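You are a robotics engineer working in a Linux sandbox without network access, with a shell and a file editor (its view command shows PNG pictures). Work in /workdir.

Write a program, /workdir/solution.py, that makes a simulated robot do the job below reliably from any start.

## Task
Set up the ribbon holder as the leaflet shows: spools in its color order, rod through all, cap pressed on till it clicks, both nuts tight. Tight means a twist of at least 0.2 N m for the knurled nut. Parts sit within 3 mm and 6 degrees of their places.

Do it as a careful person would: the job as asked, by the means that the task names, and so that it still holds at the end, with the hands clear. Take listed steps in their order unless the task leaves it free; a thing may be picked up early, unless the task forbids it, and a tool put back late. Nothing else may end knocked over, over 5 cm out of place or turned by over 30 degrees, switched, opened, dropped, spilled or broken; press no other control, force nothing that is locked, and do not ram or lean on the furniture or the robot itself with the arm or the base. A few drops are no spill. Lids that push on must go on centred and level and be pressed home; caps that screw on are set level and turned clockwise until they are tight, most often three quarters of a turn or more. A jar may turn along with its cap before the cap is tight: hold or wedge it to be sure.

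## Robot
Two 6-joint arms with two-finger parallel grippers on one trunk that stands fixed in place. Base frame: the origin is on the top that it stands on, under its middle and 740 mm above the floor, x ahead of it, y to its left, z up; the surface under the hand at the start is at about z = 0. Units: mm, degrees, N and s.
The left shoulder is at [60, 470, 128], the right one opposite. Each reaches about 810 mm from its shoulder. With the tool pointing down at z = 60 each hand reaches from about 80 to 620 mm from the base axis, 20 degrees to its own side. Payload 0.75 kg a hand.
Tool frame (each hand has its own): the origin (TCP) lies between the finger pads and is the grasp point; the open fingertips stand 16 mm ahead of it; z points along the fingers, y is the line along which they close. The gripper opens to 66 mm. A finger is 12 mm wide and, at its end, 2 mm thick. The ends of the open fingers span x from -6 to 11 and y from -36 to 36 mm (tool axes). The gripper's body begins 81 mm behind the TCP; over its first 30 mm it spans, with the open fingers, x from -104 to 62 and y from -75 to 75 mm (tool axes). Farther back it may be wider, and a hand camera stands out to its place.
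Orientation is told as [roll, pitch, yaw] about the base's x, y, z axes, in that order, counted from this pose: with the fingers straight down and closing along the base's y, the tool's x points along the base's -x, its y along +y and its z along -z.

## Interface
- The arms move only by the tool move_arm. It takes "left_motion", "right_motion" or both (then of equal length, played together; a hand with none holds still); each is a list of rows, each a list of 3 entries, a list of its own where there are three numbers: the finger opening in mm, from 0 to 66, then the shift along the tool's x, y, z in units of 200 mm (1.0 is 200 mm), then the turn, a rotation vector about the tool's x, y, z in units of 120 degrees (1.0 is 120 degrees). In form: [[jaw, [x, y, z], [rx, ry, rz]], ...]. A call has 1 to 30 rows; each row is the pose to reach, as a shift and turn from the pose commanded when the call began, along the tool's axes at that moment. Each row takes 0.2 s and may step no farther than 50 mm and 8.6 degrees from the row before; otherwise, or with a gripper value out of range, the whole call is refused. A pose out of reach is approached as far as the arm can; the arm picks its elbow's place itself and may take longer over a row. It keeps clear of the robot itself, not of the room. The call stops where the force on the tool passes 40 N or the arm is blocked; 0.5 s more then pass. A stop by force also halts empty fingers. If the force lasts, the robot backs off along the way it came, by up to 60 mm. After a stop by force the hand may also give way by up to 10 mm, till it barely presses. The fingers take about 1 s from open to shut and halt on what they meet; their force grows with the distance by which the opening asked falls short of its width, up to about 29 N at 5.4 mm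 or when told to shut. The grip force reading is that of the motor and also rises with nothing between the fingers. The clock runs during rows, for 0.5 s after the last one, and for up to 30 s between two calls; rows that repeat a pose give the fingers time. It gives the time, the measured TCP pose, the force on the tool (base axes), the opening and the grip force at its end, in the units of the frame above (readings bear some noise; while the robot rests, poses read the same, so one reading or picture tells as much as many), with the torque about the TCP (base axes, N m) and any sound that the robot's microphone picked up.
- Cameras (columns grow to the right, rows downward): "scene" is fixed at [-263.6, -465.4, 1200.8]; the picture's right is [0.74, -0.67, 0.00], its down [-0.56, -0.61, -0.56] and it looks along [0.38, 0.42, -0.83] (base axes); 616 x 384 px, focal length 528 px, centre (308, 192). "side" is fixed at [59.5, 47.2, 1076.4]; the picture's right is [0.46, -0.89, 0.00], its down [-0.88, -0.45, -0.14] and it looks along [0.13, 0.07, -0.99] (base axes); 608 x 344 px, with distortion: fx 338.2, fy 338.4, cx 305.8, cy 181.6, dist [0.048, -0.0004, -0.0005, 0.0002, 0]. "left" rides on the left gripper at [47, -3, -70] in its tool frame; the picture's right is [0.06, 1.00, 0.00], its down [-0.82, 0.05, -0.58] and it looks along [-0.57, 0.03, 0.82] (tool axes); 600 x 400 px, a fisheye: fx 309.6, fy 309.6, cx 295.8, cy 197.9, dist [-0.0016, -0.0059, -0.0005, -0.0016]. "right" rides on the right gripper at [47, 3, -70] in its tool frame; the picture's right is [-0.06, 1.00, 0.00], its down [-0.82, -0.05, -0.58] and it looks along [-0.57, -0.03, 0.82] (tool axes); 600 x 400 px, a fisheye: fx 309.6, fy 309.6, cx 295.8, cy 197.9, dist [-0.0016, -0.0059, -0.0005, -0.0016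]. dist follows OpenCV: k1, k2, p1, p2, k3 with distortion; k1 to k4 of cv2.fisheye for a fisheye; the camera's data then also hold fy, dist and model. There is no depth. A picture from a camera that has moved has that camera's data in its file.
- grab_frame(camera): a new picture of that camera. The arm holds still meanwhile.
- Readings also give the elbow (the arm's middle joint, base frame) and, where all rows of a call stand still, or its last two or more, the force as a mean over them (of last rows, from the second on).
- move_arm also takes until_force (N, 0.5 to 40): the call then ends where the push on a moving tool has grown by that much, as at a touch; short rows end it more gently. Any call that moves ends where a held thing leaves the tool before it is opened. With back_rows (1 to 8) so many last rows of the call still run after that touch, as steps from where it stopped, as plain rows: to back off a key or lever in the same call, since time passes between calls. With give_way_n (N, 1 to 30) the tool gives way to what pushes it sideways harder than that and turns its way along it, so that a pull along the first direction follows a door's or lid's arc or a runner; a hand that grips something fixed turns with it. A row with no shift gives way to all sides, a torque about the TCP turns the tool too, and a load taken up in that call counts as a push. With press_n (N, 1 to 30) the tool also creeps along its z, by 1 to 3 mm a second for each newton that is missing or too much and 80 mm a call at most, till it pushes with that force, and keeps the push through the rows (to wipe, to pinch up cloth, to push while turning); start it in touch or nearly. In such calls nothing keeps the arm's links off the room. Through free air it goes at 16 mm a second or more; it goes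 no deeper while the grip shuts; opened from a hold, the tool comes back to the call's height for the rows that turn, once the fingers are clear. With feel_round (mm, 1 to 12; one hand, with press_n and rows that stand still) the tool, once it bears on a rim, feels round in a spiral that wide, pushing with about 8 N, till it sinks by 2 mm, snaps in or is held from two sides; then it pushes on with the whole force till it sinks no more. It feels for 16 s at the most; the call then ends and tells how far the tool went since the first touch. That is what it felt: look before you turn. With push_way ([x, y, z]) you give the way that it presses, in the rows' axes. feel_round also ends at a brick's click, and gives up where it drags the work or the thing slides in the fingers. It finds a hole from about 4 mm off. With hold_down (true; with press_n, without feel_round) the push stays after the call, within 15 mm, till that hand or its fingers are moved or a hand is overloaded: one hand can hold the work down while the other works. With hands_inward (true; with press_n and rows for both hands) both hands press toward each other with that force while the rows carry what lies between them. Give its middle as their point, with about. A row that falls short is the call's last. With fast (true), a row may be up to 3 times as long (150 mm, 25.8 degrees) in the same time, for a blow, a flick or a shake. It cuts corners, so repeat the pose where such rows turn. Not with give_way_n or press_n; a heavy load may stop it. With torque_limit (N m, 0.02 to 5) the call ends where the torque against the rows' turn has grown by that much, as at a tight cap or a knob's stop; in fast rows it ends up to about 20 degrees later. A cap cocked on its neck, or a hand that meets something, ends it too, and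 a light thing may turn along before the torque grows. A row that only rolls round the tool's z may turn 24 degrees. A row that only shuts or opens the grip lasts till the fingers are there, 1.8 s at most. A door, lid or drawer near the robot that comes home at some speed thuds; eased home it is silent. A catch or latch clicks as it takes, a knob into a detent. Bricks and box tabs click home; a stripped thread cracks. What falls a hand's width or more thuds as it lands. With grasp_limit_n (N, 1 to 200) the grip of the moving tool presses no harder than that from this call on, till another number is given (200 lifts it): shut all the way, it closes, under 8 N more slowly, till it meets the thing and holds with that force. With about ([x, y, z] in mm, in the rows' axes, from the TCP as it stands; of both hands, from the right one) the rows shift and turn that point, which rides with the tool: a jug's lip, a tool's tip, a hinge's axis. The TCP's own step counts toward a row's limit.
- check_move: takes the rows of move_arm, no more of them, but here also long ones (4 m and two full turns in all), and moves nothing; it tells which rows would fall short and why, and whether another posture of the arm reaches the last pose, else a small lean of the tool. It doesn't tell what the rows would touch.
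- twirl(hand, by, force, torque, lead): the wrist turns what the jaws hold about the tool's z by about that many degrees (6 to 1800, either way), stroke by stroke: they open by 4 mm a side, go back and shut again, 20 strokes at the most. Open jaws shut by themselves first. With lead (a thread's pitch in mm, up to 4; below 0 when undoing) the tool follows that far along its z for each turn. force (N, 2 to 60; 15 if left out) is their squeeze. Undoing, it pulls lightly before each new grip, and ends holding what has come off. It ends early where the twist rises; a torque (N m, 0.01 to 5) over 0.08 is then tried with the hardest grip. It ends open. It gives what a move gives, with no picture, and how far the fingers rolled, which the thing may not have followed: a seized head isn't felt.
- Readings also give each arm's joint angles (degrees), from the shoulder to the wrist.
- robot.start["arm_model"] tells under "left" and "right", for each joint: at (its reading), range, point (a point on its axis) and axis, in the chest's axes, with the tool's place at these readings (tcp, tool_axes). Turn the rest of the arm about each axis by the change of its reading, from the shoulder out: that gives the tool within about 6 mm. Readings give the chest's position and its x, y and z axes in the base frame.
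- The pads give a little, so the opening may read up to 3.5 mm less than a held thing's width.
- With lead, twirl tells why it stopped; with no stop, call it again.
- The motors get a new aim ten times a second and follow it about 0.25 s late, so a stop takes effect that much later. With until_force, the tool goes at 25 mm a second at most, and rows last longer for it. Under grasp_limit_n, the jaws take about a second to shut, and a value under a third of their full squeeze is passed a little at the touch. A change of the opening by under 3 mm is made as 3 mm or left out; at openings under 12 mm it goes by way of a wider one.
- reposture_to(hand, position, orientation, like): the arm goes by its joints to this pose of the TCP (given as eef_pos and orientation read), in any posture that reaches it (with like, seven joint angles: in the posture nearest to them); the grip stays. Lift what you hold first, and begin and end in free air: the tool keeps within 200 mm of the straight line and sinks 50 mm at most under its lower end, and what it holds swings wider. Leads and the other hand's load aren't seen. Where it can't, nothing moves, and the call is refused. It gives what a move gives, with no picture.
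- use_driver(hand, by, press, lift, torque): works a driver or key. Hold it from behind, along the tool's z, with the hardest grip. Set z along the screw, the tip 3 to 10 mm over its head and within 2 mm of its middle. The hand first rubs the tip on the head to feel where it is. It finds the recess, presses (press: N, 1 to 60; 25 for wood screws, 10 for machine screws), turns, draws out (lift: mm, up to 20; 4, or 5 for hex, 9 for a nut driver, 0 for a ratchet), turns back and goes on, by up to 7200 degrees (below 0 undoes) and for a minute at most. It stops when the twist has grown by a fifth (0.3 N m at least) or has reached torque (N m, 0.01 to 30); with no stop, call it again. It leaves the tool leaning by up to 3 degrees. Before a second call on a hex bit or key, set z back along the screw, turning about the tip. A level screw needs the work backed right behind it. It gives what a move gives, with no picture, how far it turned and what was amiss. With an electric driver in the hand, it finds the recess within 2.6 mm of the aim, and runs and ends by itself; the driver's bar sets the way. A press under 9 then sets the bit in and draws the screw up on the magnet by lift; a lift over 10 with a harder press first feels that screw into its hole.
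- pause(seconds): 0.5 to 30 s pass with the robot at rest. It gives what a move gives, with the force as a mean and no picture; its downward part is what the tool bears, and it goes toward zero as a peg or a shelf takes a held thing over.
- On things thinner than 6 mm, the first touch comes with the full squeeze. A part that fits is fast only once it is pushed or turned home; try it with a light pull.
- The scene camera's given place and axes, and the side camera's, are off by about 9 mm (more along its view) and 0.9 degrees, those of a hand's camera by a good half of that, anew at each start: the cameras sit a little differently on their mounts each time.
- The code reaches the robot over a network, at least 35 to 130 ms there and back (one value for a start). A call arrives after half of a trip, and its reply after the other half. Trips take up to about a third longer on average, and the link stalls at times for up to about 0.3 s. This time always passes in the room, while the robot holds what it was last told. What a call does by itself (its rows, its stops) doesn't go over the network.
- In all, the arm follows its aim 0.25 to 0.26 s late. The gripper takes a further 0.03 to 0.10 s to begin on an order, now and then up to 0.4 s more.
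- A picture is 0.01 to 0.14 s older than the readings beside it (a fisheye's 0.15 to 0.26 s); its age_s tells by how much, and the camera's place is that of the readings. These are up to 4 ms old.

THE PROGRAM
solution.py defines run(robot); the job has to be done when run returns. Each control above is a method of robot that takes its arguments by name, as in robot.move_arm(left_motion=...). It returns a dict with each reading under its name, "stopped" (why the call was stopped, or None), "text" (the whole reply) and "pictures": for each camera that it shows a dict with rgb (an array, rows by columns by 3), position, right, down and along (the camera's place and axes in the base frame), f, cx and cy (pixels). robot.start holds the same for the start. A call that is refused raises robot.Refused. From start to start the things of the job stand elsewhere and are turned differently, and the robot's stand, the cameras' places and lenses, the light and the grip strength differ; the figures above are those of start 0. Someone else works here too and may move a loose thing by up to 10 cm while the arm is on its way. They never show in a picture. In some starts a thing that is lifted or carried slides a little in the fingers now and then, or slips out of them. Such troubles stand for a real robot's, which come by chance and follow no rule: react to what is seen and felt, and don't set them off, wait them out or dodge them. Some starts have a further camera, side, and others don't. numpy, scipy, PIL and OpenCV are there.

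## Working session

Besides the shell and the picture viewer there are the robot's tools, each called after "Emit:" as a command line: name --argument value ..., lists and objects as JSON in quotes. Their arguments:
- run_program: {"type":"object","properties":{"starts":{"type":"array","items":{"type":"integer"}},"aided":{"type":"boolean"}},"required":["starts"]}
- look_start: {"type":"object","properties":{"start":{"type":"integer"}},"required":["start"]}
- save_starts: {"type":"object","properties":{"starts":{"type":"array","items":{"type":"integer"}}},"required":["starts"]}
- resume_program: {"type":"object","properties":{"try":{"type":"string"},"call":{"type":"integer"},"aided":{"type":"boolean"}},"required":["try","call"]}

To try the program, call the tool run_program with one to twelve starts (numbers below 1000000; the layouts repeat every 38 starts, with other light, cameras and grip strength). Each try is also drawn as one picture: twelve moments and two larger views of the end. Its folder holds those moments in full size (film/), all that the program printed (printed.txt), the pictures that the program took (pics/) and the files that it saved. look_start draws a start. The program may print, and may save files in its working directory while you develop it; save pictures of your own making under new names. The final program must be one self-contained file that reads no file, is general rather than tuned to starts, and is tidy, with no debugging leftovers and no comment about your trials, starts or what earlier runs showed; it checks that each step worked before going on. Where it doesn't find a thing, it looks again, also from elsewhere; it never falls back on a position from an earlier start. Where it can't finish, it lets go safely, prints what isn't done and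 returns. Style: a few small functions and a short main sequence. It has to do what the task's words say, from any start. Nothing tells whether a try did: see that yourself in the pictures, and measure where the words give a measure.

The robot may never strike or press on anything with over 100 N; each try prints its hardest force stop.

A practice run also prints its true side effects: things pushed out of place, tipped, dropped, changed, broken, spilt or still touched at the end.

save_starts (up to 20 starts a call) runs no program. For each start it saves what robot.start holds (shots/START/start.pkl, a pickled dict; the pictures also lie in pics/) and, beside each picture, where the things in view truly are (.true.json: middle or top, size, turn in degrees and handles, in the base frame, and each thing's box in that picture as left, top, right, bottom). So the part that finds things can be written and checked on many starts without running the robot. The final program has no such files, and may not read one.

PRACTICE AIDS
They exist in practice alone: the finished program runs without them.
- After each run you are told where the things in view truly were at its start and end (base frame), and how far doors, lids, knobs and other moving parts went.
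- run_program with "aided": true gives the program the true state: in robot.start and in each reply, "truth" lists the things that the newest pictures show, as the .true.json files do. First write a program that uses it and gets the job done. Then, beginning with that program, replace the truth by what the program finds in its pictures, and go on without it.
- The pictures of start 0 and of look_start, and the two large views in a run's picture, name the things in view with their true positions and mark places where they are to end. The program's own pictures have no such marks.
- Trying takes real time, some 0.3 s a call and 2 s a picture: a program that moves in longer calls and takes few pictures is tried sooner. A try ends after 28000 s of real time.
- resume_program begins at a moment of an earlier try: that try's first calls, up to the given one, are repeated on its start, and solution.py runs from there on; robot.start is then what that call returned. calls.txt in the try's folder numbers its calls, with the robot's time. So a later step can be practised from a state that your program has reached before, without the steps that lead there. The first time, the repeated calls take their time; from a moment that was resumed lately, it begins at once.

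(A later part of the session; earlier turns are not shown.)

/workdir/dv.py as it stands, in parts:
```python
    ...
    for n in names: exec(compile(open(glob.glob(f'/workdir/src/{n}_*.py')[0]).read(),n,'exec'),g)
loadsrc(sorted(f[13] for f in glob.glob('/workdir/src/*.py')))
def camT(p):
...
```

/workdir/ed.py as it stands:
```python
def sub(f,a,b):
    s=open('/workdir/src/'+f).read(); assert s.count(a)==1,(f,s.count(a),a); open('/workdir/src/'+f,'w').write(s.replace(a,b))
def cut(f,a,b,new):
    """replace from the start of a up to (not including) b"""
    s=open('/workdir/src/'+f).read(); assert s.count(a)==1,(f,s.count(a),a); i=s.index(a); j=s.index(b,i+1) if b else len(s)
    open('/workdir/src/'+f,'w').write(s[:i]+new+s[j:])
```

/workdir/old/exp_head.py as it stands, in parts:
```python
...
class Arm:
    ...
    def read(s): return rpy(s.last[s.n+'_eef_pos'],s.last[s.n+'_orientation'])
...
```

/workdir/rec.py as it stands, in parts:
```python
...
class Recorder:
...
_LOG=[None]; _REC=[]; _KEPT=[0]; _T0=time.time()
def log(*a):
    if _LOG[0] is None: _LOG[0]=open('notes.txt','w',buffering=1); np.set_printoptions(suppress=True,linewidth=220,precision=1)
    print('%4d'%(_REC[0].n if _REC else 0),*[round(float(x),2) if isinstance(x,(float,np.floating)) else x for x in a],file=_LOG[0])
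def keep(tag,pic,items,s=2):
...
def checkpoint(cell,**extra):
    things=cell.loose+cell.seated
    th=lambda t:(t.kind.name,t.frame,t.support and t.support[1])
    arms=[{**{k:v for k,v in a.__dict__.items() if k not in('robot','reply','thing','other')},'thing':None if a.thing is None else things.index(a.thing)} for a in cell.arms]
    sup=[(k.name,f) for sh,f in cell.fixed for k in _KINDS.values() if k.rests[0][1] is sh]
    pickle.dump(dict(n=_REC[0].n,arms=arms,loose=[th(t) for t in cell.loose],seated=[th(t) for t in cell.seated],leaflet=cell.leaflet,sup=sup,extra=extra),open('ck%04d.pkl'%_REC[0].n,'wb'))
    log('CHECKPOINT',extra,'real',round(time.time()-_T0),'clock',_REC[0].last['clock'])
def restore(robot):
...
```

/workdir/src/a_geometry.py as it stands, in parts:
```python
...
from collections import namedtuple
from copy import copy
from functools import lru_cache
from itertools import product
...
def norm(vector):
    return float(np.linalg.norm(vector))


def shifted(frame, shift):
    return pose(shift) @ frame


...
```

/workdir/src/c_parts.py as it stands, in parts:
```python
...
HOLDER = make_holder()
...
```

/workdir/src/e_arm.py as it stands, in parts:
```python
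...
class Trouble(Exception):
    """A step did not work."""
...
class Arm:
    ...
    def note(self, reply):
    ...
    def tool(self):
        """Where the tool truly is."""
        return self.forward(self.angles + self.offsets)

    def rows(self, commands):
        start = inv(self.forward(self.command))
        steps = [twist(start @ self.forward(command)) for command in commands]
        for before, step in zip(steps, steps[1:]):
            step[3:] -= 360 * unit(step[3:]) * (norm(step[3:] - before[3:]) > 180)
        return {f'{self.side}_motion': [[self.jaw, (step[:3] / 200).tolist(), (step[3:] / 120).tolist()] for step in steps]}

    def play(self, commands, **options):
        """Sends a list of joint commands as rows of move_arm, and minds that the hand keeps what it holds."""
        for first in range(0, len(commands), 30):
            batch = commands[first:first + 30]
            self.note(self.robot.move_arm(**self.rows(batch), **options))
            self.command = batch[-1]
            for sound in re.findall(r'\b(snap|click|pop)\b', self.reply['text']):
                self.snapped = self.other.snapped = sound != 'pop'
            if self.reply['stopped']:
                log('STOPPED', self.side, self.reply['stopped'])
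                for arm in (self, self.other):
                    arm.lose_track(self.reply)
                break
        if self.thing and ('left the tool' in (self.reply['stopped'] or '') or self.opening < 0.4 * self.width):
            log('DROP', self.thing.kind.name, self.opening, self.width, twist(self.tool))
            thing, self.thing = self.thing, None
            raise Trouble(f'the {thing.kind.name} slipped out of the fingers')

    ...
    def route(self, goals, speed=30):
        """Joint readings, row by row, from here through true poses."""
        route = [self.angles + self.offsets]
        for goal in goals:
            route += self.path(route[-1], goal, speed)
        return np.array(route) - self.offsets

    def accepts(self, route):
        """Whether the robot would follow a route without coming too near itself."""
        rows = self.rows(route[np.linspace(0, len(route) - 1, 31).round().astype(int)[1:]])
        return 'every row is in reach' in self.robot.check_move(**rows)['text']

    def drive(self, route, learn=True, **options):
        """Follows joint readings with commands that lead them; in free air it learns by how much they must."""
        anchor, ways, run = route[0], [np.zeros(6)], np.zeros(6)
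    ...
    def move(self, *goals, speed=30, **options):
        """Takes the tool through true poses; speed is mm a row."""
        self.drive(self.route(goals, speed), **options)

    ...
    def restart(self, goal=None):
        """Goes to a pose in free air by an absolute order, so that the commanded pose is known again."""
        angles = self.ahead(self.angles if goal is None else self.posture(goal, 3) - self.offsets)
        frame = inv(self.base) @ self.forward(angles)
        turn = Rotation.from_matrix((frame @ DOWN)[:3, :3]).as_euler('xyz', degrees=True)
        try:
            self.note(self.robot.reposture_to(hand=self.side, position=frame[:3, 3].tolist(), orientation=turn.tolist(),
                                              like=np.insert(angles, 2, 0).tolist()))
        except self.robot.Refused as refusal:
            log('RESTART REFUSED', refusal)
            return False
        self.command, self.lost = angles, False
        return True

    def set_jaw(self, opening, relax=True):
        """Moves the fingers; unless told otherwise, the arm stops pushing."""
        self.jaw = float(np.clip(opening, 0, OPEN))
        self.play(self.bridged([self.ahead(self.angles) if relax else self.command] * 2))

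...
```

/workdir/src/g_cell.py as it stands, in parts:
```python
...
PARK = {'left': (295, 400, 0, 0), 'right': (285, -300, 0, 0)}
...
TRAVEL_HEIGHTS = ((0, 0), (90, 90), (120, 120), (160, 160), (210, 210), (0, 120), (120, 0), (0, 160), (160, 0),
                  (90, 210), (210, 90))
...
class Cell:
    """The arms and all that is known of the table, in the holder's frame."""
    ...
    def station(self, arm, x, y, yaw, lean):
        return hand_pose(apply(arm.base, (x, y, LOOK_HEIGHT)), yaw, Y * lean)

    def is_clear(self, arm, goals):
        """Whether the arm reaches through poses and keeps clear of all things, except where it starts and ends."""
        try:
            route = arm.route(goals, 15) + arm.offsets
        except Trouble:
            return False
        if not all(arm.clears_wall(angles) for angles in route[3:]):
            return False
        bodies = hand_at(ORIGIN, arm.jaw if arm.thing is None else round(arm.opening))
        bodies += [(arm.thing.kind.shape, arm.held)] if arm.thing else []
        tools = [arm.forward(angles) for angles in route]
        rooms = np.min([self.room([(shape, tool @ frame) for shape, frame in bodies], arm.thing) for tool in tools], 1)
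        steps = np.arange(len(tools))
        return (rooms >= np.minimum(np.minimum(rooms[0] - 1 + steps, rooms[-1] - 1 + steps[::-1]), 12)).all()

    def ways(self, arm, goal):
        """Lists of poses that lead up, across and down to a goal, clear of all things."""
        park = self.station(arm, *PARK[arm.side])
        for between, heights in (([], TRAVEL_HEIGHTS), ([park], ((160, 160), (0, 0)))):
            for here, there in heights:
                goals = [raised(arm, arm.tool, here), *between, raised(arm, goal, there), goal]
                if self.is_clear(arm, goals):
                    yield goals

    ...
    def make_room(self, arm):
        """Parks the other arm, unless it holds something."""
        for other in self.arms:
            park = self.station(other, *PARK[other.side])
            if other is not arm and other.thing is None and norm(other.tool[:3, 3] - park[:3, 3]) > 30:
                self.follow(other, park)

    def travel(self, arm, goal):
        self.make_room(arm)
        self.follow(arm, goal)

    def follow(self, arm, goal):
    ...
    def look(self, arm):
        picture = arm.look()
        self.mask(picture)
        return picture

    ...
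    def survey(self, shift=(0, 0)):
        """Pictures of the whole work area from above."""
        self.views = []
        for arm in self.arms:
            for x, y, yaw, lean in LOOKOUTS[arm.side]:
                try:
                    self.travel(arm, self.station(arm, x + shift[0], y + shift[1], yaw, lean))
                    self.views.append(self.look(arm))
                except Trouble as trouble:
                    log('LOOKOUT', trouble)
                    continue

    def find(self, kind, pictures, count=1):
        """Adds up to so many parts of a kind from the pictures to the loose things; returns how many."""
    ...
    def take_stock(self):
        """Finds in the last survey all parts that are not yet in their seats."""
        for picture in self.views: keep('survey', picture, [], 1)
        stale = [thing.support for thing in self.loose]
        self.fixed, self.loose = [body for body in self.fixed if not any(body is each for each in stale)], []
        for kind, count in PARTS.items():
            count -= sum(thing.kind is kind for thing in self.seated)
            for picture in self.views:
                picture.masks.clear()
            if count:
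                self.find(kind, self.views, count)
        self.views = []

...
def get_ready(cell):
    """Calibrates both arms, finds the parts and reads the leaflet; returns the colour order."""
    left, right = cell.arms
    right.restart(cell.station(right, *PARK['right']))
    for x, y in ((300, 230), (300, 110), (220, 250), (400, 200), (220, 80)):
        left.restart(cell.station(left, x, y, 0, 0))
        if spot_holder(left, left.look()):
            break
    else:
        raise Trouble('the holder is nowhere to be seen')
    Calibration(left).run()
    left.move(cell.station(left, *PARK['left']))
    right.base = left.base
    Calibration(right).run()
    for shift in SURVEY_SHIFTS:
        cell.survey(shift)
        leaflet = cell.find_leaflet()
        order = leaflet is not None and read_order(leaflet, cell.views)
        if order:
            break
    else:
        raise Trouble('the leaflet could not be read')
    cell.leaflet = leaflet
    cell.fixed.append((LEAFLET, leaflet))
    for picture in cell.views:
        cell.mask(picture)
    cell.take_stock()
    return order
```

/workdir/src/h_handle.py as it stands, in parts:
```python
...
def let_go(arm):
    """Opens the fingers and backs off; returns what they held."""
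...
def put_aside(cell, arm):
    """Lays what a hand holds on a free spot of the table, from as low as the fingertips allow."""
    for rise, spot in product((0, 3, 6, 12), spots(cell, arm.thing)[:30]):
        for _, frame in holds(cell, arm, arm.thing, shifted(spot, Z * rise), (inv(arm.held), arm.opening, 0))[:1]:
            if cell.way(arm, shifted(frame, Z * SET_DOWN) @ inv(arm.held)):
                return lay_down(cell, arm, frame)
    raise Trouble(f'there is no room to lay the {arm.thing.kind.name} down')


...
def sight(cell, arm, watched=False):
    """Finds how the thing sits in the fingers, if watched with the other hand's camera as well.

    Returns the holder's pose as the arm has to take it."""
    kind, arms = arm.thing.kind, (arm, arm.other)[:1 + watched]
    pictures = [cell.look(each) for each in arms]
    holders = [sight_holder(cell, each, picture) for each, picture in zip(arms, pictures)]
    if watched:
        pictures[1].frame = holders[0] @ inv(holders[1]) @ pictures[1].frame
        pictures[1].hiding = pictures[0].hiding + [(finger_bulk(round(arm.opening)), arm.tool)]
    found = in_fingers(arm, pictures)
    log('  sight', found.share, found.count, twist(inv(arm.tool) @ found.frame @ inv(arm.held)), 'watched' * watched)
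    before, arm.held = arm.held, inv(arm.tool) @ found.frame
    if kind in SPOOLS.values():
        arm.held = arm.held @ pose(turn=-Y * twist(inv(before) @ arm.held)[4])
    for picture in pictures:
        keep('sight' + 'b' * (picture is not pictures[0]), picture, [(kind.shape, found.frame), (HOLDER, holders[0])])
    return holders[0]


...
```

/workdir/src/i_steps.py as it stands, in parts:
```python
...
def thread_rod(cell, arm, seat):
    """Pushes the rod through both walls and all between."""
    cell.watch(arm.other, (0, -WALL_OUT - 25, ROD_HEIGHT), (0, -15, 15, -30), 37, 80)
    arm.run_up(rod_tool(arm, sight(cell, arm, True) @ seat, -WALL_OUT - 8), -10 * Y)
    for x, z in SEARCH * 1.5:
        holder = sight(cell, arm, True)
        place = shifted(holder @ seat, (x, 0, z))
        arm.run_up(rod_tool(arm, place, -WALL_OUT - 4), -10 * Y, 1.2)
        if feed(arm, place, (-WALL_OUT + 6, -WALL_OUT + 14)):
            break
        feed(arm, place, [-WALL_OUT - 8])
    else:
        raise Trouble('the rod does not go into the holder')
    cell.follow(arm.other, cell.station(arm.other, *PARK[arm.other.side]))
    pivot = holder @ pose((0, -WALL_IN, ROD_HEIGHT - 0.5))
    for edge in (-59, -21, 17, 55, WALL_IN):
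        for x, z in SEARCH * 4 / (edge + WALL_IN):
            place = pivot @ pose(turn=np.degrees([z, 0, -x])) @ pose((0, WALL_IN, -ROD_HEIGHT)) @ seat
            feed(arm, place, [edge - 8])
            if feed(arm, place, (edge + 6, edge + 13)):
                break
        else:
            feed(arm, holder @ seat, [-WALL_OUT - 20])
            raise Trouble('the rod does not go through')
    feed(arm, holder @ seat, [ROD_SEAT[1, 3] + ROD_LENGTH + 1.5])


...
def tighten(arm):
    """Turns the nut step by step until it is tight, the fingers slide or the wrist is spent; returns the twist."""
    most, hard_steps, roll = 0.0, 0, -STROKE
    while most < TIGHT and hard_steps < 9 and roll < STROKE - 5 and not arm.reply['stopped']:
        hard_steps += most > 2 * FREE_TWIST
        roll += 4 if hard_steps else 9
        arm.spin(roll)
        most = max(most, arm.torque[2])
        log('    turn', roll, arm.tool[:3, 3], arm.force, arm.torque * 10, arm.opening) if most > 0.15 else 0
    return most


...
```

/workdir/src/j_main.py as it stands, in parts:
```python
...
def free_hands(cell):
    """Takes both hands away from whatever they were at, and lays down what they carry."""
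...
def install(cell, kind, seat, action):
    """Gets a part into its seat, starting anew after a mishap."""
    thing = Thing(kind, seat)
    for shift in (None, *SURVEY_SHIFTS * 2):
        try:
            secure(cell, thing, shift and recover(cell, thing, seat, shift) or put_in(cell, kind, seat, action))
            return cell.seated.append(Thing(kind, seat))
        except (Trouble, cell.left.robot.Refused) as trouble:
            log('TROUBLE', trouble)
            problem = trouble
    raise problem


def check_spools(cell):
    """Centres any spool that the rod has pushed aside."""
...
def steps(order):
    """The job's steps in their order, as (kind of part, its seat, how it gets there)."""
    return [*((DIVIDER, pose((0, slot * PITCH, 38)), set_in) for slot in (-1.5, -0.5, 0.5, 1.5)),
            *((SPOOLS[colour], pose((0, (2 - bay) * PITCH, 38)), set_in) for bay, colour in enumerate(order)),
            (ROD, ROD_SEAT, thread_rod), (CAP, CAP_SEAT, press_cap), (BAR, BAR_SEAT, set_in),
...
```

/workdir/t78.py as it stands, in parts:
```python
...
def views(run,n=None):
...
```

```bash
cd /workdir && python - <<'E'
from ed import *
sub('g_cell.py','''    def is_clear(self, arm, goals):''','''    def park(self, arm):
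        return self.station(arm, *PARK[arm.side])

    def is_clear(self, arm, goals):''')
sub('g_cell.py',"""        park = self.station(arm, *PARK[arm.side])
        for between, heights in (([], TRAVEL_HEIGHTS), ([park], ((160, 160), (0, 0)))):""","""        for between, heights in (([], TRAVEL_HEIGHTS), ([self.park(arm)], ((160, 160), (0, 0)))):""")
cut('g_cell.py','        for other in self.arms:\n            park','    def travel','''        other = arm.other
        if other.thing is None and norm(other.tool[:3, 3] - self.park(other)[:3, 3]) > 30:
            self.follow(other, self.park(other))

''')
sub('g_cell.py',"right.restart(cell.station(right, *PARK['right']))","right.restart(cell.park(right))")
sub('g_cell.py',"left.move(cell.station(left, *PARK['left']))","left.move(cell.park(left))")
sub('i_steps.py',"cell.follow(arm.other, cell.station(arm.other, *PARK[arm.other.side]))","cell.follow(arm.other, cell.park(arm.other))")
# refusals become troubles
sub('e_arm.py',"""            self.note(self.robot.move_arm(**self.rows(batch), **options))
""","""            try:
                self.note(self.robot.move_arm(**self.rows(batch), **options))
            except self.robot.Refused as refusal:
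                raise Trouble(f'the {self.side} arm refuses a move: {refusal}') from refusal
""")
sub('j_main.py',"except (Trouble, cell.left.robot.Refused) as trouble:","except Trouble as trouble:")
sub('e_arm.py',"""        rows = self.rows(route[np.linspace(0, len(route) - 1, 31).round().astype(int)[1:]])
        return 'every row is in reach' in self.robot.check_move(**rows)['text']
""","""        rows = self.rows(route[np.linspace(0, len(route) - 1, 31).round().astype(int)[1:]])
        with suppress(self.robot.Refused):
            return 'every row is in reach' in self.robot.check_move(**rows)['text']
        return False
""")
cut('e_arm.py',"        try:\n            self.note(self.robot.reposture_to","    def set_jaw","""        with suppress(self.robot.Refused):
            self.note(self.robot.reposture_to(hand=self.side, position=frame[:3, 3].tolist(), orientation=turn.tolist(),
                                              like=np.insert(angles, 2, 0).tolist()))
            self.command, self.lost = angles, False

""")
sub('a_geometry.py',"from copy import copy\n","from contextlib import suppress\nfrom copy import copy\n")
sub('g_cell.py',"""                try:
                    self.travel(arm, self.station(arm, x + shift[0], y + shift[1], yaw, lean))
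                    self.views.append(self.look(arm))
                except Trouble as trouble:
                    log('LOOKOUT', trouble)
                    continue
""","""                with suppress(Trouble):
                    self.travel(arm, self.station(arm, x + shift[0], y + shift[1], yaw, lean))
                    self.views.append(self.look(arm))
""")
sub('g_cell.py',"        for picture in self.views: keep('survey', picture, [], 1)\n","        keep_all('survey', self.views)\n")
sub('h_handle.py',"""    for picture in pictures:
        keep('sight' + 'b' * (picture is not pictures[0]), picture, [(kind.shape, found.frame), (HOLDER, holders[0])])
""","""    keep_all('sight', pictures, [(kind.shape, found.frame), (HOLDER, holders[0])])
""")
sub('i_steps.py',"""        log('    turn', roll, arm.tool[:3, 3], arm.force, arm.torque * 10, arm.opening) if most > 0.15 else 0
""","""        log('    turn', roll, arm.tool[:3, 3], arm.force, arm.torque * 10, arm.opening, only=most > 0.15)
""")
sub('h_handle.py','''    raise Trouble(f'there is no room to lay the {arm.thing.kind.name} down')
''','''    arm.move(shifted(arm.tool, Z * (10 - arm.tool[2, 3])), speed=4, learn=False, until_force=15)
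    cell.loose.append(let_go(arm))
''')
sub('h_handle.py','''"""Lays what a hand holds on a free spot of the table, from as low as the fingertips allow."""''','''"""Lays what a hand holds on a free spot of the table, or else straight below."""''')
sub('j_main.py',"""        except Trouble as trouble:
            log('TROUBLE', trouble)
            free_hands(cell)
""","""        except Trouble as trouble:
            print(f'The {thing.kind.name} may be off centre: {trouble}')
            free_hands(cell)
""")
s=open('src/j_main.py').read()
s+='''

def stand_clear(cell):
    """Lets go of everything and parks the hands."""
    with suppress(Trouble):
        free_hands(cell)
    for arm in cell.arms:
        with suppress(Trouble):
            cell.follow(arm, cell.park(arm))


def run(robot):
    cell, job = Cell(robot), []
    try:
        job = steps(get_ready(cell))
        for step in job:
            install(cell, *step)
        check_spools(cell)
        print('The ribbon holder is set up.')
    except Trouble as trouble:
        missing = [kind.name for kind, _, _ in job[len(cell.seated):]] if job else ['all parts']
        print(f'Stopped because {trouble}. Not installed: {", ".join(missing) or "nothing"}.')
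    stand_clear(cell)
'''
open('src/j_main.py','w').write(s)
r=open('rec.py').read()
r=r.replace("def log(*a):\n","def keep_all(tag,pics,items=()):\n    for i,p in enumerate(pics): keep(tag+'b'*(i>0 and tag!='survey'),p,items,1 if tag=='survey' else 2)\ndef log(*a,only=True):\n    if not only: return\n")
open('rec.py','w').write(r)
E
cat > exp6.py <<'E'
_MOVES=[]; _LAST=None
_run,_install,_get_ready,_steps=run,install,get_ready,steps
_ORDER=[]
def get_ready(cell):
    if not _BLOB: _ORDER[:]=_get_ready(cell); checkpoint(cell,order=list(_ORDER),step=0)
    return list(_ORDER)
def install(cell,kind,seat,action):
    if any(t.kind is kind and norm(t.frame[:3,3]-seat[:3,3])<1 for t in cell.seated): return
    if _LAST is not None and len(cell.seated)>=_LAST: raise Trouble('enough')
    _install(cell,kind,seat,action); checkpoint(cell,order=list(_ORDER),step=len(cell.seated))
def run(robot):
    global Cell
    robot=Recorder(robot); log('go')
    if _BLOB:
        cell,extra=restore(robot); _ORDER[:]=extra['order']; Cell=lambda r:cell
    try: _run(robot)
    except Exception as e: log(traceback.format_exc()); print('CRASHED',repr(e))
E
cat > final.py <<'E'
import glob,re,ast
src=''.join(open(f).read() for f in sorted(glob.glob('/workdir/src/*.py')))
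lines=[l for l in src.split('\n') if not re.match(r'\s*(log|keep|keep_all)\(',l)]
out='\n'.join(lines)
out=re.sub(r'\n{4,}','\n\n\n',out)
ast.parse(out)
open('/workdir/final_build.py','w').write(out)
print(len(lines),'lines; long:',[(i+1,len(l)) for i,l in enumerate(out.split('\n')) if len(l)>120])
E
python final.py; ./mk.sh exp6.py; python -m pyflakes final_build.py 2>&1 | head
```

```text
1835 lines; long: [(260, 121), (264, 123), (265, 122), (274, 135), (295, 124), (515, 121), (575, 133), (721, 124), (1142, 121), (1252, 123), (1255, 128), (1295, 121), (1338, 126), (1521, 123), (1533, 122)]
python3.13: No module named pyflakes
```

Emit:
run_program --starts '[28]'

```text
start 28: the program ran to its end; ended at 1290 s after 823 calls; force stops 0; side effects: none; picture: runs/043_start28/film.png
truly, at the start (base frame, mm): spool divider middle [258.0, 413.0, 27.0], turned -64.0 degrees; spool divider middle [273.0, 383.0, 27.0], turned -64.0 degrees; spool divider middle [288.0, 352.0, 27.0], turned -64.0 degrees; spool divider middle [303.0, 322.0, 27.0], turned -64.0 degrees; small ribbon spool middle [176.0, -135.0, 33.0], turned 176.0 degrees; small ribbon spool middle [187.0, 29.0, 33.0], turned 176.0 degrees; small ribbon spool middle [172.0, -190.0, 33.0], turned 176.0 degrees; small ribbon spool middle [183.0, -26.0, 33.0], turned 176.0 degrees; small ribbon spool middle [179.0, -80.0, 33.0], turned 176.0 degrees; spool rod middle [467.0, -225.0, 22.0], turned -179.0 degrees; guide bar middle [433.0, 46.0, 6.0], turned 111.0 degrees; rod cap middle [373.0, 304.0, 11.0], turned -147.0 degrees; knurled nut middle [556.0, 353.0, 7.0], turned 117.0 degrees; knurled nut middle [88.0, 157.0, 7.0], turned 35.0 degrees; divider block middle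 [281.0, 367.0, 8.0], turned -64.0 degrees; spool cradle middle [178.0, -80.0, 7.0], turned -94.0 degrees
truly, at the end (base frame, mm): spool divider middle [347.0, 167.0, 34.0], turned -90.0 degrees; spool divider middle [348.0, 129.0, 34.0], turned -90.0 degrees; spool divider middle [348.0, 91.0, 34.0], turned -90.0 degrees; spool divider middle [348.0, 53.0, 34.0], turned -90.0 degrees; small ribbon spool middle [348.0, 186.0, 40.0], turned 180.0 degrees; small ribbon spool middle [350.0, 148.0, 40.0], turned -180.0 degrees; small ribbon spool middle [350.0, 109.0, 40.0], turned -180.0 degrees; small ribbon spool middle [350.0, 72.0, 40.0], turned 180.0 degrees; small ribbon spool middle [349.0, 34.0, 40.0], turned 180.0 degrees; spool rod middle [349.0, 106.0, 39.0], turned 180.0 degrees; guide bar middle [271.0, 110.0, 25.0], turned 90.0 degrees; rod cap middle [349.0, 224.0, 39.0], turned 1.0 degrees; knurled nut middle [270.0, 28.0, 37.0], turned 26.0 degrees; knurled nut middle [270.0, 192.0, 37.0], turned 30.0 degrees; divider block middle [280.0, 368.0, 8.0], turned -65.0 degrees; globe middle [268.0, -490.0, 45.0], turned -90.0 degrees
The ribbon holder is set up.
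```

Emit:
run_program --starts '[40,41,42,44,50,51,52,53,57,62]'

```text
start 40: the program ran to its end; ended at 1570 s after 935 calls; force stops 0; side effects: none; picture: runs/044_start40/film.png
truly, at the start (base frame, mm): spool divider middle [223.0, 330.0, 27.0], turned -98.0 degrees; spool divider middle [218.0, 296.0, 27.0], turned -98.0 degrees; spool divider middle [213.0, 262.0, 27.0], turned -98.0 degrees; spool divider middle [208.0, 229.0, 27.0], turned -98.0 degrees; small ribbon spool middle [162.0, -263.0, 33.0], turned -171.0 degrees; small ribbon spool middle [137.0, -100.0, 33.0], turned -171.0 degrees; small ribbon spool middle [171.0, -317.0, 33.0], turned -171.0 degrees; small ribbon spool middle [145.0, -154.0, 33.0], turned -171.0 degrees; small ribbon spool middle [154.0, -209.0, 33.0], turned -171.0 degrees; spool rod middle [382.0, -214.0, 22.0], turned 175.0 degrees; guide bar middle [420.0, 71.0, 6.0], turned 78.0 degrees; rod cap middle [447.0, 261.0, 11.0], turned -171.0 degrees; knurled nut middle [474.0, 390.0, 7.0], turned -97.0 degrees; knurled nut middle [288.0, 389.0, 7.0], turned -45.0 degrees; rod rest middle [383.0, -216.0, 12.0], turned -95.0 degrees; divider block middle [215.0, 279.0, 8.0], turned -98.0 degrees
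truly, at the end (base frame, mm): spool divider middle [348.0, 167.0, 34.0], turned -90.0 degrees; spool divider middle [349.0, 129.0, 34.0], turned -90.0 degrees; spool divider middle [348.0, 91.0, 34.0], turned -90.0 degrees; spool divider middle [348.0, 53.0, 34.0], turned -90.0 degrees; small ribbon spool middle [350.0, 185.0, 40.0], turned 180.0 degrees; small ribbon spool middle [349.0, 148.0, 40.0], turned -180.0 degrees; small ribbon spool middle [349.0, 109.0, 40.0], turned 180.0 degrees; small ribbon spool middle [347.0, 73.0, 40.0], turned -180.0 degrees; small ribbon spool middle [348.0, 33.0, 40.0], turned -180.0 degrees; spool rod middle [348.0, 106.0, 39.0], turned 180.0 degrees; guide bar middle [271.0, 110.0, 25.0], turned -90.0 degrees; rod cap middle [348.0, 224.0, 39.0], turned 179.0 degrees; knurled nut middle [270.0, 28.0, 37.0], turned -164.0 degrees; knurled nut middle [270.0, 192.0, 37.0], turned -106.0 degrees; rod rest middle [382.0, -216.0, 12.0], turned -95.0 degrees; divider block middle [215.0, 284.0, 8.0], turned -100.0 degrees
The ribbon holder is set up.

start 41: the program ran to its end; ended at 1633 s after 967 calls; force stops 0; side effects: none; picture: runs/044_start41/film.png
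truly, at the start (base frame, mm): spool divider middle [291.0, 377.0, 27.0], turned -120.0 degrees; spool divider middle [274.0, 348.0, 27.0], turned -120.0 degrees; spool divider middle [256.0, 319.0, 27.0], turned -120.0 degrees; spool divider middle [239.0, 289.0, 27.0], turned -120.0 degrees; small ribbon spool middle [168.0, -154.0, 33.0], turned -163.0 degrees; small ribbon spool middle [118.0, 3.0, 33.0], turned -163.0 degrees; small ribbon spool middle [185.0, -206.0, 33.0], turned -163.0 degrees; small ribbon spool middle [135.0, -49.0, 33.0], turned -163.0 degrees; small ribbon spool middle [151.0, -101.0, 33.0], turned -163.0 degrees; spool rod middle [349.0, -162.0, 22.0], turned 174.0 degrees; guide bar middle [415.0, 139.0, 6.0], turned -83.0 degrees; rod cap middle [360.0, 342.0, 11.0], turned -171.0 degrees; knurled nut middle [426.0, 310.0, 7.0], turned -45.0 degrees; knurled nut middle [393.0, 433.0, 7.0], turned 63.0 degrees; globe collar middle [418.0, -495.0, 8.0], turned -90.0 degrees; globe middle [268.0, -490.0, 45.0], turned -90.0 degrees
truly, at the end (base frame, mm): spool divider middle [348.0, 91.0, 34.0], turned -90.0 degrees; spool divider middle [348.0, 167.0, 34.0], turned -90.0 degrees; spool divider middle [348.0, 129.0, 34.0], turned -90.0 degrees; spool divider middle [348.0, 53.0, 34.0], turned -90.0 degrees; small ribbon spool middle [350.0, 186.0, 40.0], turned -180.0 degrees; small ribbon spool middle [348.0, 148.0, 40.0], turned -180.0 degrees; small ribbon spool middle [349.0, 110.0, 40.0], turned 180.0 degrees; small ribbon spool middle [349.0, 71.0, 40.0], turned -180.0 degrees; small ribbon spool middle [350.0, 33.0, 40.0], turned 180.0 degrees; spool rod middle [348.0, 106.0, 39.0], turned -180.0 degrees; guide bar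 middle [415.0, 139.0, 6.0], turned -83.0 degrees; rod cap middle [348.0, 224.0, 39.0], turned 176.0 degrees; knurled nut middle [426.0, 310.0, 7.0], turned -45.0 degrees; knurled nut middle [393.0, 433.0, 7.0], turned 63.0 degrees; divider block middle [265.0, 333.0, 8.0], turned -121.0 degrees; globe middle [268.0, -490.0, 45.0], turned -90.0 degrees
Stopped because the guide bar is not where it was. Not installed: guide bar, nut, nut.

start 42: the program ran to its end; ended at 1413 s after 885 calls; force stops 0; side effects: none; picture: runs/044_start42/film.png
truly, at the start (base frame, mm): spool divider middle [146.0, 272.0, 27.0], turned -111.0 degrees; spool divider middle [133.0, 240.0, 27.0], turned -111.0 degrees; spool divider middle [121.0, 208.0, 27.0], turned -111.0 degrees; spool divider middle [109.0, 177.0, 27.0], turned -111.0 degrees; small ribbon spool middle [120.0, -137.0, 33.0], turned -174.0 degrees; small ribbon spool middle [101.0, 27.0, 33.0], turned -174.0 degrees; small ribbon spool middle [126.0, -192.0, 33.0], turned -174.0 degrees; small ribbon spool middle [107.0, -28.0, 33.0], turned -174.0 degrees; small ribbon spool middle [113.0, -82.0, 33.0], turned -174.0 degrees; spool rod middle [449.0, -188.0, 22.0], turned 177.0 degrees; guide bar middle [450.0, 72.0, 6.0], turned 96.0 degrees; rod cap middle [254.0, 276.0, 11.0], turned 149.0 degrees; knurled nut middle [436.0, 256.0, 7.0], turned -138.0 degrees; knurled nut middle [579.0, 384.0, 7.0], turned -172.0 degrees; rod rest middle [450.0, -190.0, 12.0], turned -93.0 degrees; leaflet middle [598.0, -26.0, 133.0], turned -89.0 degrees
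truly, at the end (base frame, mm): spool divider middle [348.0, 167.0, 34.0], turned -90.0 degrees; spool divider middle [347.0, 129.0, 34.0], turned -90.0 degrees; spool divider middle [348.0, 91.0, 34.0], turned -90.0 degrees; spool divider middle [348.0, 53.0, 34.0], turned -90.0 degrees; small ribbon spool middle [348.0, 185.0, 40.0], turned 180.0 degrees; small ribbon spool middle [350.0, 147.0, 40.0], turned 180.0 degrees; small ribbon spool middle [350.0, 109.0, 40.0], turned -180.0 degrees; small ribbon spool middle [350.0, 71.0, 40.0], turned -180.0 degrees; small ribbon spool middle [350.0, 34.0, 40.0], turned 180.0 degrees; spool rod middle [348.0, 106.0, 39.0], turned 180.0 degrees; guide bar middle [270.0, 111.0, 25.0], turned 90.0 degrees; rod cap middle [348.0, 224.0, 39.0], turned 178.0 degrees; knurled nut middle [270.0, 192.0, 37.0], turned 117.0 degrees; knurled nut middle [270.0, 28.0, 37.0], turned 89.0 degrees; globe middle [268.0, -490.0, 45.0], turned -90.0 degrees; rod rest middle [450.0, -190.0, 12.0], turned -93.0 degrees
The ribbon holder is set up.

start 44: the program ran to its end; ended at 1722 s after 986 calls; force stops 0; side effects: none; picture: runs/044_start44/film.png
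truly, at the start (base frame, mm): spool divider middle [266.0, 442.0, 27.0], turned -121.0 degrees; spool divider middle [249.0, 413.0, 27.0], turned -121.0 degrees; spool divider middle [231.0, 383.0, 27.0], turned -121.0 degrees; spool divider middle [214.0, 354.0, 27.0], turned -121.0 degrees; small ribbon spool middle [340.0, -243.0, 33.0], turned -157.0 degrees; small ribbon spool middle [276.0, -91.0, 33.0], turned -157.0 degrees; small ribbon spool middle [362.0, -294.0, 33.0], turned -157.0 degrees; small ribbon spool middle [298.0, -142.0, 33.0], turned -157.0 degrees; small ribbon spool middle [319.0, -193.0, 33.0], turned -157.0 degrees; spool rod middle [434.0, -103.0, 22.0], turned -178.0 degrees; guide bar middle [432.0, 138.0, 6.0], turned -104.0 degrees; rod cap middle [330.0, 288.0, 11.0], turned 168.0 degrees; knurled nut middle [443.0, 351.0, 7.0], turned 4.0 degrees; knurled nut middle [230.0, 51.0, 7.0], turned 109.0 degrees; rod rest middle [434.0, -105.0, 12.0], turned -88.0 degrees; divider block middle [240.0, 398.0, 8.0], turned -121.0 degrees
truly, at the end (base frame, mm): spool divider middle [348.0, 103.0, 34.0], turned -90.0 degrees; spool divider middle [348.0, 141.0, 34.0], turned -90.0 degrees; spool divider middle [348.0, 179.0, 34.0], turned -90.0 degrees; spool divider middle [348.0, 217.0, 34.0], turned -90.0 degrees; small ribbon spool middle [349.0, 236.0, 40.0], turned 180.0 degrees; small ribbon spool middle [348.0, 198.0, 40.0], turned 180.0 degrees; small ribbon spool middle [347.0, 160.0, 40.0], turned 180.0 degrees; small ribbon spool middle [349.0, 121.0, 40.0], turned -180.0 degrees; small ribbon spool middle [348.0, 85.0, 40.0], turned 180.0 degrees; spool rod middle [347.0, 156.0, 39.0], turned -180.0 degrees; guide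 bar middle [270.0, 161.0, 25.0], turned -90.0 degrees; rod cap middle [347.0, 274.0, 39.0], turned 179.0 degrees; knurled nut middle [270.0, 242.0, 37.0], turned -129.0 degrees; knurled nut middle [270.0, 78.0, 37.0], turned 15.0 degrees; divider block middle [241.0, 401.0, 8.0], turned -120.0 degrees; globe middle [268.0, -440.0, 45.0], turned -90.0 degrees
The ribbon holder is set up.

start 50: the program ran to its end; ended at 1549 s after 935 calls; force stops 0; side effects: none; picture: runs/044_start50/film.png
truly, at the start (base frame, mm): spool divider middle [202.0, 261.0, 27.0], turned -112.0 degrees; spool divider middle [190.0, 229.0, 27.0], turned -112.0 degrees; spool divider middle [177.0, 198.0, 27.0], turned -112.0 degrees; spool divider middle [164.0, 166.0, 27.0], turned -112.0 degrees; small ribbon spool middle [184.0, -238.0, 33.0], turned 174.0 degrees; small ribbon spool middle [201.0, -73.0, 33.0], turned 174.0 degrees; small ribbon spool middle [179.0, -292.0, 33.0], turned 174.0 degrees; small ribbon spool middle [196.0, -128.0, 33.0], turned 174.0 degrees; small ribbon spool middle [190.0, -183.0, 33.0], turned 174.0 degrees; spool rod middle [405.0, -165.0, 22.0], turned 151.0 degrees; guide bar middle [471.0, 146.0, 6.0], turned -88.0 degrees; rod cap middle [374.0, 245.0, 11.0], turned -171.0 degrees; knurled nut middle [420.0, 143.0, 7.0], turned -66.0 degrees; knurled nut middle [307.0, 420.0, 7.0], turned 52.0 degrees; rod rest middle [404.0, -167.0, 12.0], turned -119.0 degrees; divider block middle [183.0, 214.0, 8.0], turned -112.0 degrees
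truly, at the end (base frame, mm): spool divider middle [347.0, 167.0, 34.0], turned -90.0 degrees; spool divider middle [348.0, 129.0, 34.0], turned -90.0 degrees; spool divider middle [348.0, 91.0, 34.0], turned -90.0 degrees; spool divider middle [348.0, 53.0, 34.0], turned -90.0 degrees; small ribbon spool middle [349.0, 187.0, 40.0], turned 180.0 degrees; small ribbon spool middle [350.0, 149.0, 40.0], turned -180.0 degrees; small ribbon spool middle [350.0, 110.0, 40.0], turned -180.0 degrees; small ribbon spool middle [350.0, 73.0, 40.0], turned -180.0 degrees; small ribbon spool middle [349.0, 34.0, 40.0], turned 180.0 degrees; spool rod middle [348.0, 106.0, 39.0], turned -180.0 degrees; guide bar middle [271.0, 110.0, 25.0], turned -90.0 degrees; rod cap middle [348.0, 224.0, 39.0], turned 1.0 degrees; knurled nut middle [270.0, 28.0, 37.0], turned 150.0 degrees; knurled nut middle [270.0, 192.0, 37.0], turned -11.0 degrees; globe middle [268.0, -490.0, 45.0], turned -90.0 degrees; spool cradle middle [189.0, -183.0, 7.0], turned -96.0 degrees
The ribbon holder is set up.

start 51: the program ran to its end; ended at 1924 s after 1252 calls; force stops 0; side effects: none; picture: runs/044_start51/film.png
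truly, at the start (base frame, mm): spool divider middle [275.0, 423.0, 27.0], turned -77.0 degrees; spool divider middle [283.0, 390.0, 27.0], turned -77.0 degrees; spool divider middle [291.0, 357.0, 27.0], turned -77.0 degrees; spool divider middle [299.0, 324.0, 27.0], turned -77.0 degrees; small ribbon spool middle [193.0, -143.0, 33.0], turned -170.0 degrees; small ribbon spool middle [165.0, 19.0, 33.0], turned -170.0 degrees; small ribbon spool middle [202.0, -197.0, 33.0], turned -170.0 degrees; small ribbon spool middle [174.0, -35.0, 33.0], turned -170.0 degrees; small ribbon spool middle [183.0, -89.0, 33.0], turned -170.0 degrees; spool rod middle [378.0, -107.0, 22.0], turned 161.0 degrees; guide bar middle [405.0, 155.0, 6.0], turned 87.0 degrees; rod cap middle [480.0, 275.0, 11.0], turned 150.0 degrees; knurled nut middle [437.0, 360.0, 7.0], turned 158.0 degrees; knurled nut middle [153.0, 173.0, 7.0], turned 45.0 degrees; globe collar middle [418.0, -495.0, 8.0], turned -90.0 degrees; globe middle [268.0, -490.0, 45.0], turned -90.0 degrees
truly, at the end (base frame, mm): spool divider middle [347.0, 167.0, 34.0], turned -90.0 degrees; spool divider middle [348.0, 129.0, 34.0], turned -90.0 degrees; spool divider middle [348.0, 91.0, 34.0], turned -90.0 degrees; spool divider middle [348.0, 53.0, 34.0], turned -90.0 degrees; small ribbon spool middle [349.0, 185.0, 40.0], turned -180.0 degrees; small ribbon spool middle [350.0, 147.0, 40.0], turned 180.0 degrees; small ribbon spool middle [347.0, 109.0, 40.0], turned -180.0 degrees; small ribbon spool middle [350.0, 72.0, 40.0], turned -180.0 degrees; small ribbon spool middle [349.0, 34.0, 40.0], turned 180.0 degrees; spool rod middle [347.0, 106.0, 39.0], turned -180.0 degrees; guide bar middle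 [270.0, 110.0, 25.0], turned 90.0 degrees; rod cap middle [347.0, 224.0, 39.0], turned 0.0 degrees; knurled nut middle [270.0, 28.0, 37.0], turned 83.0 degrees; knurled nut middle [270.0, 192.0, 37.0], turned 28.0 degrees; divider block middle [285.0, 376.0, 8.0], turned -79.0 degrees; globe middle [268.0, -490.0, 45.0], turned -90.0 degrees
The ribbon holder is set up.

start 52: the program ran to its end; ended at 1850 s after 1099 calls; force stops 0; side effects: none; picture: runs/044_start52/film.png
truly, at the start (base frame, mm): spool divider middle [187.0, 374.0, 27.0], turned -61.0 degrees; spool divider middle [204.0, 345.0, 27.0], turned -61.0 degrees; spool divider middle [220.0, 315.0, 27.0], turned -61.0 degrees; spool divider middle [236.0, 285.0, 27.0], turned -61.0 degrees; small ribbon spool middle [224.0, -284.0, 33.0], turned 164.0 degrees; small ribbon spool middle [270.0, -125.0, 33.0], turned 164.0 degrees; small ribbon spool middle [209.0, -337.0, 33.0], turned 164.0 degrees; small ribbon spool middle [255.0, -178.0, 33.0], turned 164.0 degrees; small ribbon spool middle [239.0, -231.0, 33.0], turned 164.0 degrees; spool rod middle [389.0, -254.0, 22.0], turned 169.0 degrees; guide bar middle [436.0, 74.0, 6.0], turned -98.0 degrees; rod cap middle [338.0, 344.0, 11.0], turned 179.0 degrees; knurled nut middle [565.0, 318.0, 7.0], turned 101.0 degrees; knurled nut middle [423.0, 439.0, 7.0], turned -159.0 degrees; divider block middle [212.0, 330.0, 8.0], turned -61.0 degrees; spool cradle middle [238.0, -231.0, 7.0], turned -106.0 degrees
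truly, at the end (base frame, mm): spool divider middle [348.0, 167.0, 34.0], turned -90.0 degrees; spool divider middle [348.0, 129.0, 34.0], turned -90.0 degrees; spool divider middle [347.0, 91.0, 34.0], turned -90.0 degrees; spool divider middle [348.0, 53.0, 34.0], turned -90.0 degrees; small ribbon spool middle [348.0, 187.0, 40.0], turned -180.0 degrees; small ribbon spool middle [348.0, 147.0, 40.0], turned 180.0 degrees; small ribbon spool middle [350.0, 109.0, 40.0], turned -180.0 degrees; small ribbon spool middle [348.0, 72.0, 40.0], turned -180.0 degrees; small ribbon spool middle [350.0, 34.0, 40.0], turned -180.0 degrees; spool rod middle [347.0, 106.0, 39.0], turned -180.0 degrees; guide bar middle [270.0, 111.0, 25.0], turned -90.0 degrees; knurled nut middle [270.0, 28.0, 37.0], turned -145.0 degrees; knurled nut middle [270.0, 192.0, 37.0], turned 111.0 degrees; spool cradle middle [239.0, -231.0, 7.0], turned -106.0 degrees; divider block middle [220.0, 315.0, 8.0], turned -61.0 degrees; rod rest middle [389.0, -256.0, 12.0], turned -101.0 degrees
The ribbon holder is set up.

start 53: the program ran to its end; ended at 1608 s after 954 calls; force stops 0; side effects: none; picture: runs/044_start53/film.png
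truly, at the start (base frame, mm): spool divider middle [285.0, 418.0, 27.0], turned -116.0 degrees; spool divider middle [270.0, 388.0, 27.0], turned -116.0 degrees; spool divider middle [256.0, 357.0, 27.0], turned -116.0 degrees; spool divider middle [241.0, 326.0, 27.0], turned -116.0 degrees; small ribbon spool middle [211.0, -290.0, 33.0], turned 158.0 degrees; small ribbon spool middle [273.0, -137.0, 33.0], turned 158.0 degrees; small ribbon spool middle [190.0, -341.0, 33.0], turned 158.0 degrees; small ribbon spool middle [253.0, -188.0, 33.0], turned 158.0 degrees; small ribbon spool middle [232.0, -239.0, 33.0], turned 158.0 degrees; spool rod middle [430.0, -125.0, 22.0], turned 179.0 degrees; guide bar middle [586.0, 322.0, 6.0], turned 22.0 degrees; rod cap middle [474.0, 246.0, 11.0], turned -154.0 degrees; knurled nut middle [35.0, 241.0, 7.0], turned 127.0 degrees; knurled nut middle [124.0, 124.0, 7.0], turned -34.0 degrees; globe collar middle [418.0, -495.0, 8.0], turned -90.0 degrees; globe middle [268.0, -490.0, 45.0], turned -90.0 degrees
truly, at the end (base frame, mm): spool divider middle [348.0, 53.0, 34.0], turned -90.0 degrees; spool divider middle [348.0, 129.0, 34.0], turned -90.0 degrees; spool divider middle [348.0, 167.0, 34.0], turned -90.0 degrees; spool divider middle [348.0, 91.0, 34.0], turned -90.0 degrees; small ribbon spool middle [347.0, 186.0, 40.0], turned -180.0 degrees; small ribbon spool middle [348.0, 148.0, 40.0], turned 180.0 degrees; small ribbon spool middle [348.0, 110.0, 40.0], turned -180.0 degrees; small ribbon spool middle [348.0, 72.0, 40.0], turned 180.0 degrees; small ribbon spool middle [349.0, 34.0, 40.0], turned -180.0 degrees; spool rod middle [347.0, 106.0, 39.0], turned -180.0 degrees; guide bar middle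 [270.0, 110.0, 25.0], turned -90.0 degrees; rod cap middle [347.0, 224.0, 39.0], turned 0.0 degrees; knurled nut middle [270.0, 192.0, 37.0], turned 117.0 degrees; knurled nut middle [270.0, 28.0, 37.0], turned -84.0 degrees; divider block middle [262.0, 372.0, 8.0], turned -116.0 degrees; spool cradle middle [231.0, -239.0, 7.0], turned -112.0 degrees
The ribbon holder is set up.

start 57: the program ran to its end; ended at 1666 s after 984 calls; force stops 0; side effects: none; picture: runs/044_start57/film.png
truly, at the start (base frame, mm): spool divider middle [105.0, 330.0, 27.0], turned -65.0 degrees; spool divider middle [119.0, 299.0, 27.0], turned -65.0 degrees; spool divider middle [133.0, 268.0, 27.0], turned -65.0 degrees; spool divider middle [147.0, 237.0, 27.0], turned -65.0 degrees; small ribbon spool middle [332.0, -274.0, 33.0], turned -154.0 degrees; small ribbon spool middle [259.0, -126.0, 33.0], turned -154.0 degrees; small ribbon spool middle [356.0, -324.0, 33.0], turned -154.0 degrees; small ribbon spool middle [283.0, -176.0, 33.0], turned -154.0 degrees; small ribbon spool middle [307.0, -225.0, 33.0], turned -154.0 degrees; spool rod middle [443.0, -76.0, 22.0], turned 173.0 degrees; guide bar middle [388.0, 233.0, 6.0], turned 7.0 degrees; rod cap middle [466.0, 296.0, 11.0], turned 174.0 degrees; knurled nut middle [223.0, 184.0, 7.0], turned -174.0 degrees; knurled nut middle [202.0, 7.0, 7.0], turned -54.0 degrees; rod rest middle [444.0, -78.0, 12.0], turned -97.0 degrees; spool cradle middle [306.0, -225.0, 7.0], turned -64.0 degrees
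truly, at the end (base frame, mm): spool divider middle [348.0, 167.0, 34.0], turned 90.0 degrees; spool divider middle [348.0, 129.0, 34.0], turned 90.0 degrees; spool divider middle [348.0, 91.0, 34.0], turned 90.0 degrees; spool divider middle [348.0, 53.0, 34.0], turned 90.0 degrees; small ribbon spool middle [349.0, 185.0, 40.0], turned -180.0 degrees; small ribbon spool middle [348.0, 149.0, 40.0], turned 180.0 degrees; small ribbon spool middle [346.0, 110.0, 40.0], turned 0.0 degrees; small ribbon spool middle [348.0, 71.0, 40.0], turned 180.0 degrees; small ribbon spool middle [349.0, 34.0, 40.0], turned -180.0 degrees; spool rod middle [348.0, 106.0, 39.0], turned 180.0 degrees; guide bar middle [271.0, 110.0, 25.0], turned -90.0 degrees; rod cap middle [348.0, 224.0, 39.0], turned 3.0 degrees; knurled nut middle [270.0, 192.0, 37.0], turned 117.0 degrees; knurled nut middle [270.0, 28.0, 37.0], turned -70.0 degrees; spool cradle middle [307.0, -225.0, 7.0], turned -64.0 degrees; globe middle [268.0, -490.0, 45.0], turned -90.0 degrees
The ribbon holder is set up.

start 62: the program ran to its end; ended at 1542 s after 985 calls; force stops 0; side effects: none; picture: runs/044_start62/film.png
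truly, at the start (base frame, mm): spool divider middle [177.0, 289.0, 27.0], turned -108.0 degrees; spool divider middle [166.0, 257.0, 27.0], turned -108.0 degrees; spool divider middle [156.0, 225.0, 27.0], turned -108.0 degrees; spool divider middle [145.0, 192.0, 27.0], turned -108.0 degrees; small ribbon spool middle [151.0, -212.0, 33.0], turned -176.0 degrees; small ribbon spool middle [140.0, -47.0, 33.0], turned -176.0 degrees; small ribbon spool middle [154.0, -267.0, 33.0], turned -176.0 degrees; small ribbon spool middle [144.0, -102.0, 33.0], turned -176.0 degrees; small ribbon spool middle [147.0, -157.0, 33.0], turned -176.0 degrees; spool rod middle [459.0, -190.0, 22.0], turned 175.0 degrees; guide bar middle [370.0, -67.0, 6.0], turned -116.0 degrees; rod cap middle [460.0, 204.0, 11.0], turned -158.0 degrees; knurled nut middle [310.0, 421.0, 7.0], turned 123.0 degrees; knurled nut middle [267.0, 329.0, 7.0], turned 33.0 degrees; globe collar middle [418.0, -495.0, 8.0], turned -90.0 degrees; globe middle [268.0, -490.0, 45.0], turned -90.0 degrees
truly, at the end (base frame, mm): spool divider middle [348.0, 167.0, 34.0], turned -90.0 degrees; spool divider middle [348.0, 129.0, 34.0], turned -90.0 degrees; spool divider middle [348.0, 91.0, 34.0], turned -89.0 degrees; spool divider middle [349.0, 53.0, 34.0], turned -90.0 degrees; small ribbon spool middle [348.0, 187.0, 40.0], turned 180.0 degrees; small ribbon spool middle [350.0, 148.0, 40.0], turned -180.0 degrees; small ribbon spool middle [350.0, 110.0, 40.0], turned 180.0 degrees; small ribbon spool middle [350.0, 73.0, 40.0], turned -180.0 degrees; small ribbon spool middle [350.0, 34.0, 40.0], turned 180.0 degrees; spool rod middle [348.0, 106.0, 39.0], turned 180.0 degrees; guide bar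 middle [270.0, 109.0, 25.0], turned 90.0 degrees; rod cap middle [348.0, 224.0, 39.0], turned 0.0 degrees; knurled nut middle [270.0, 28.0, 37.0], turned 4.0 degrees; knurled nut middle [270.0, 192.0, 37.0], turned -37.0 degrees; globe middle [268.0, -490.0, 45.0], turned -90.0 degrees; spool cradle middle [147.0, -157.0, 7.0], turned -86.0 degrees
The ribbon holder is set up.
```

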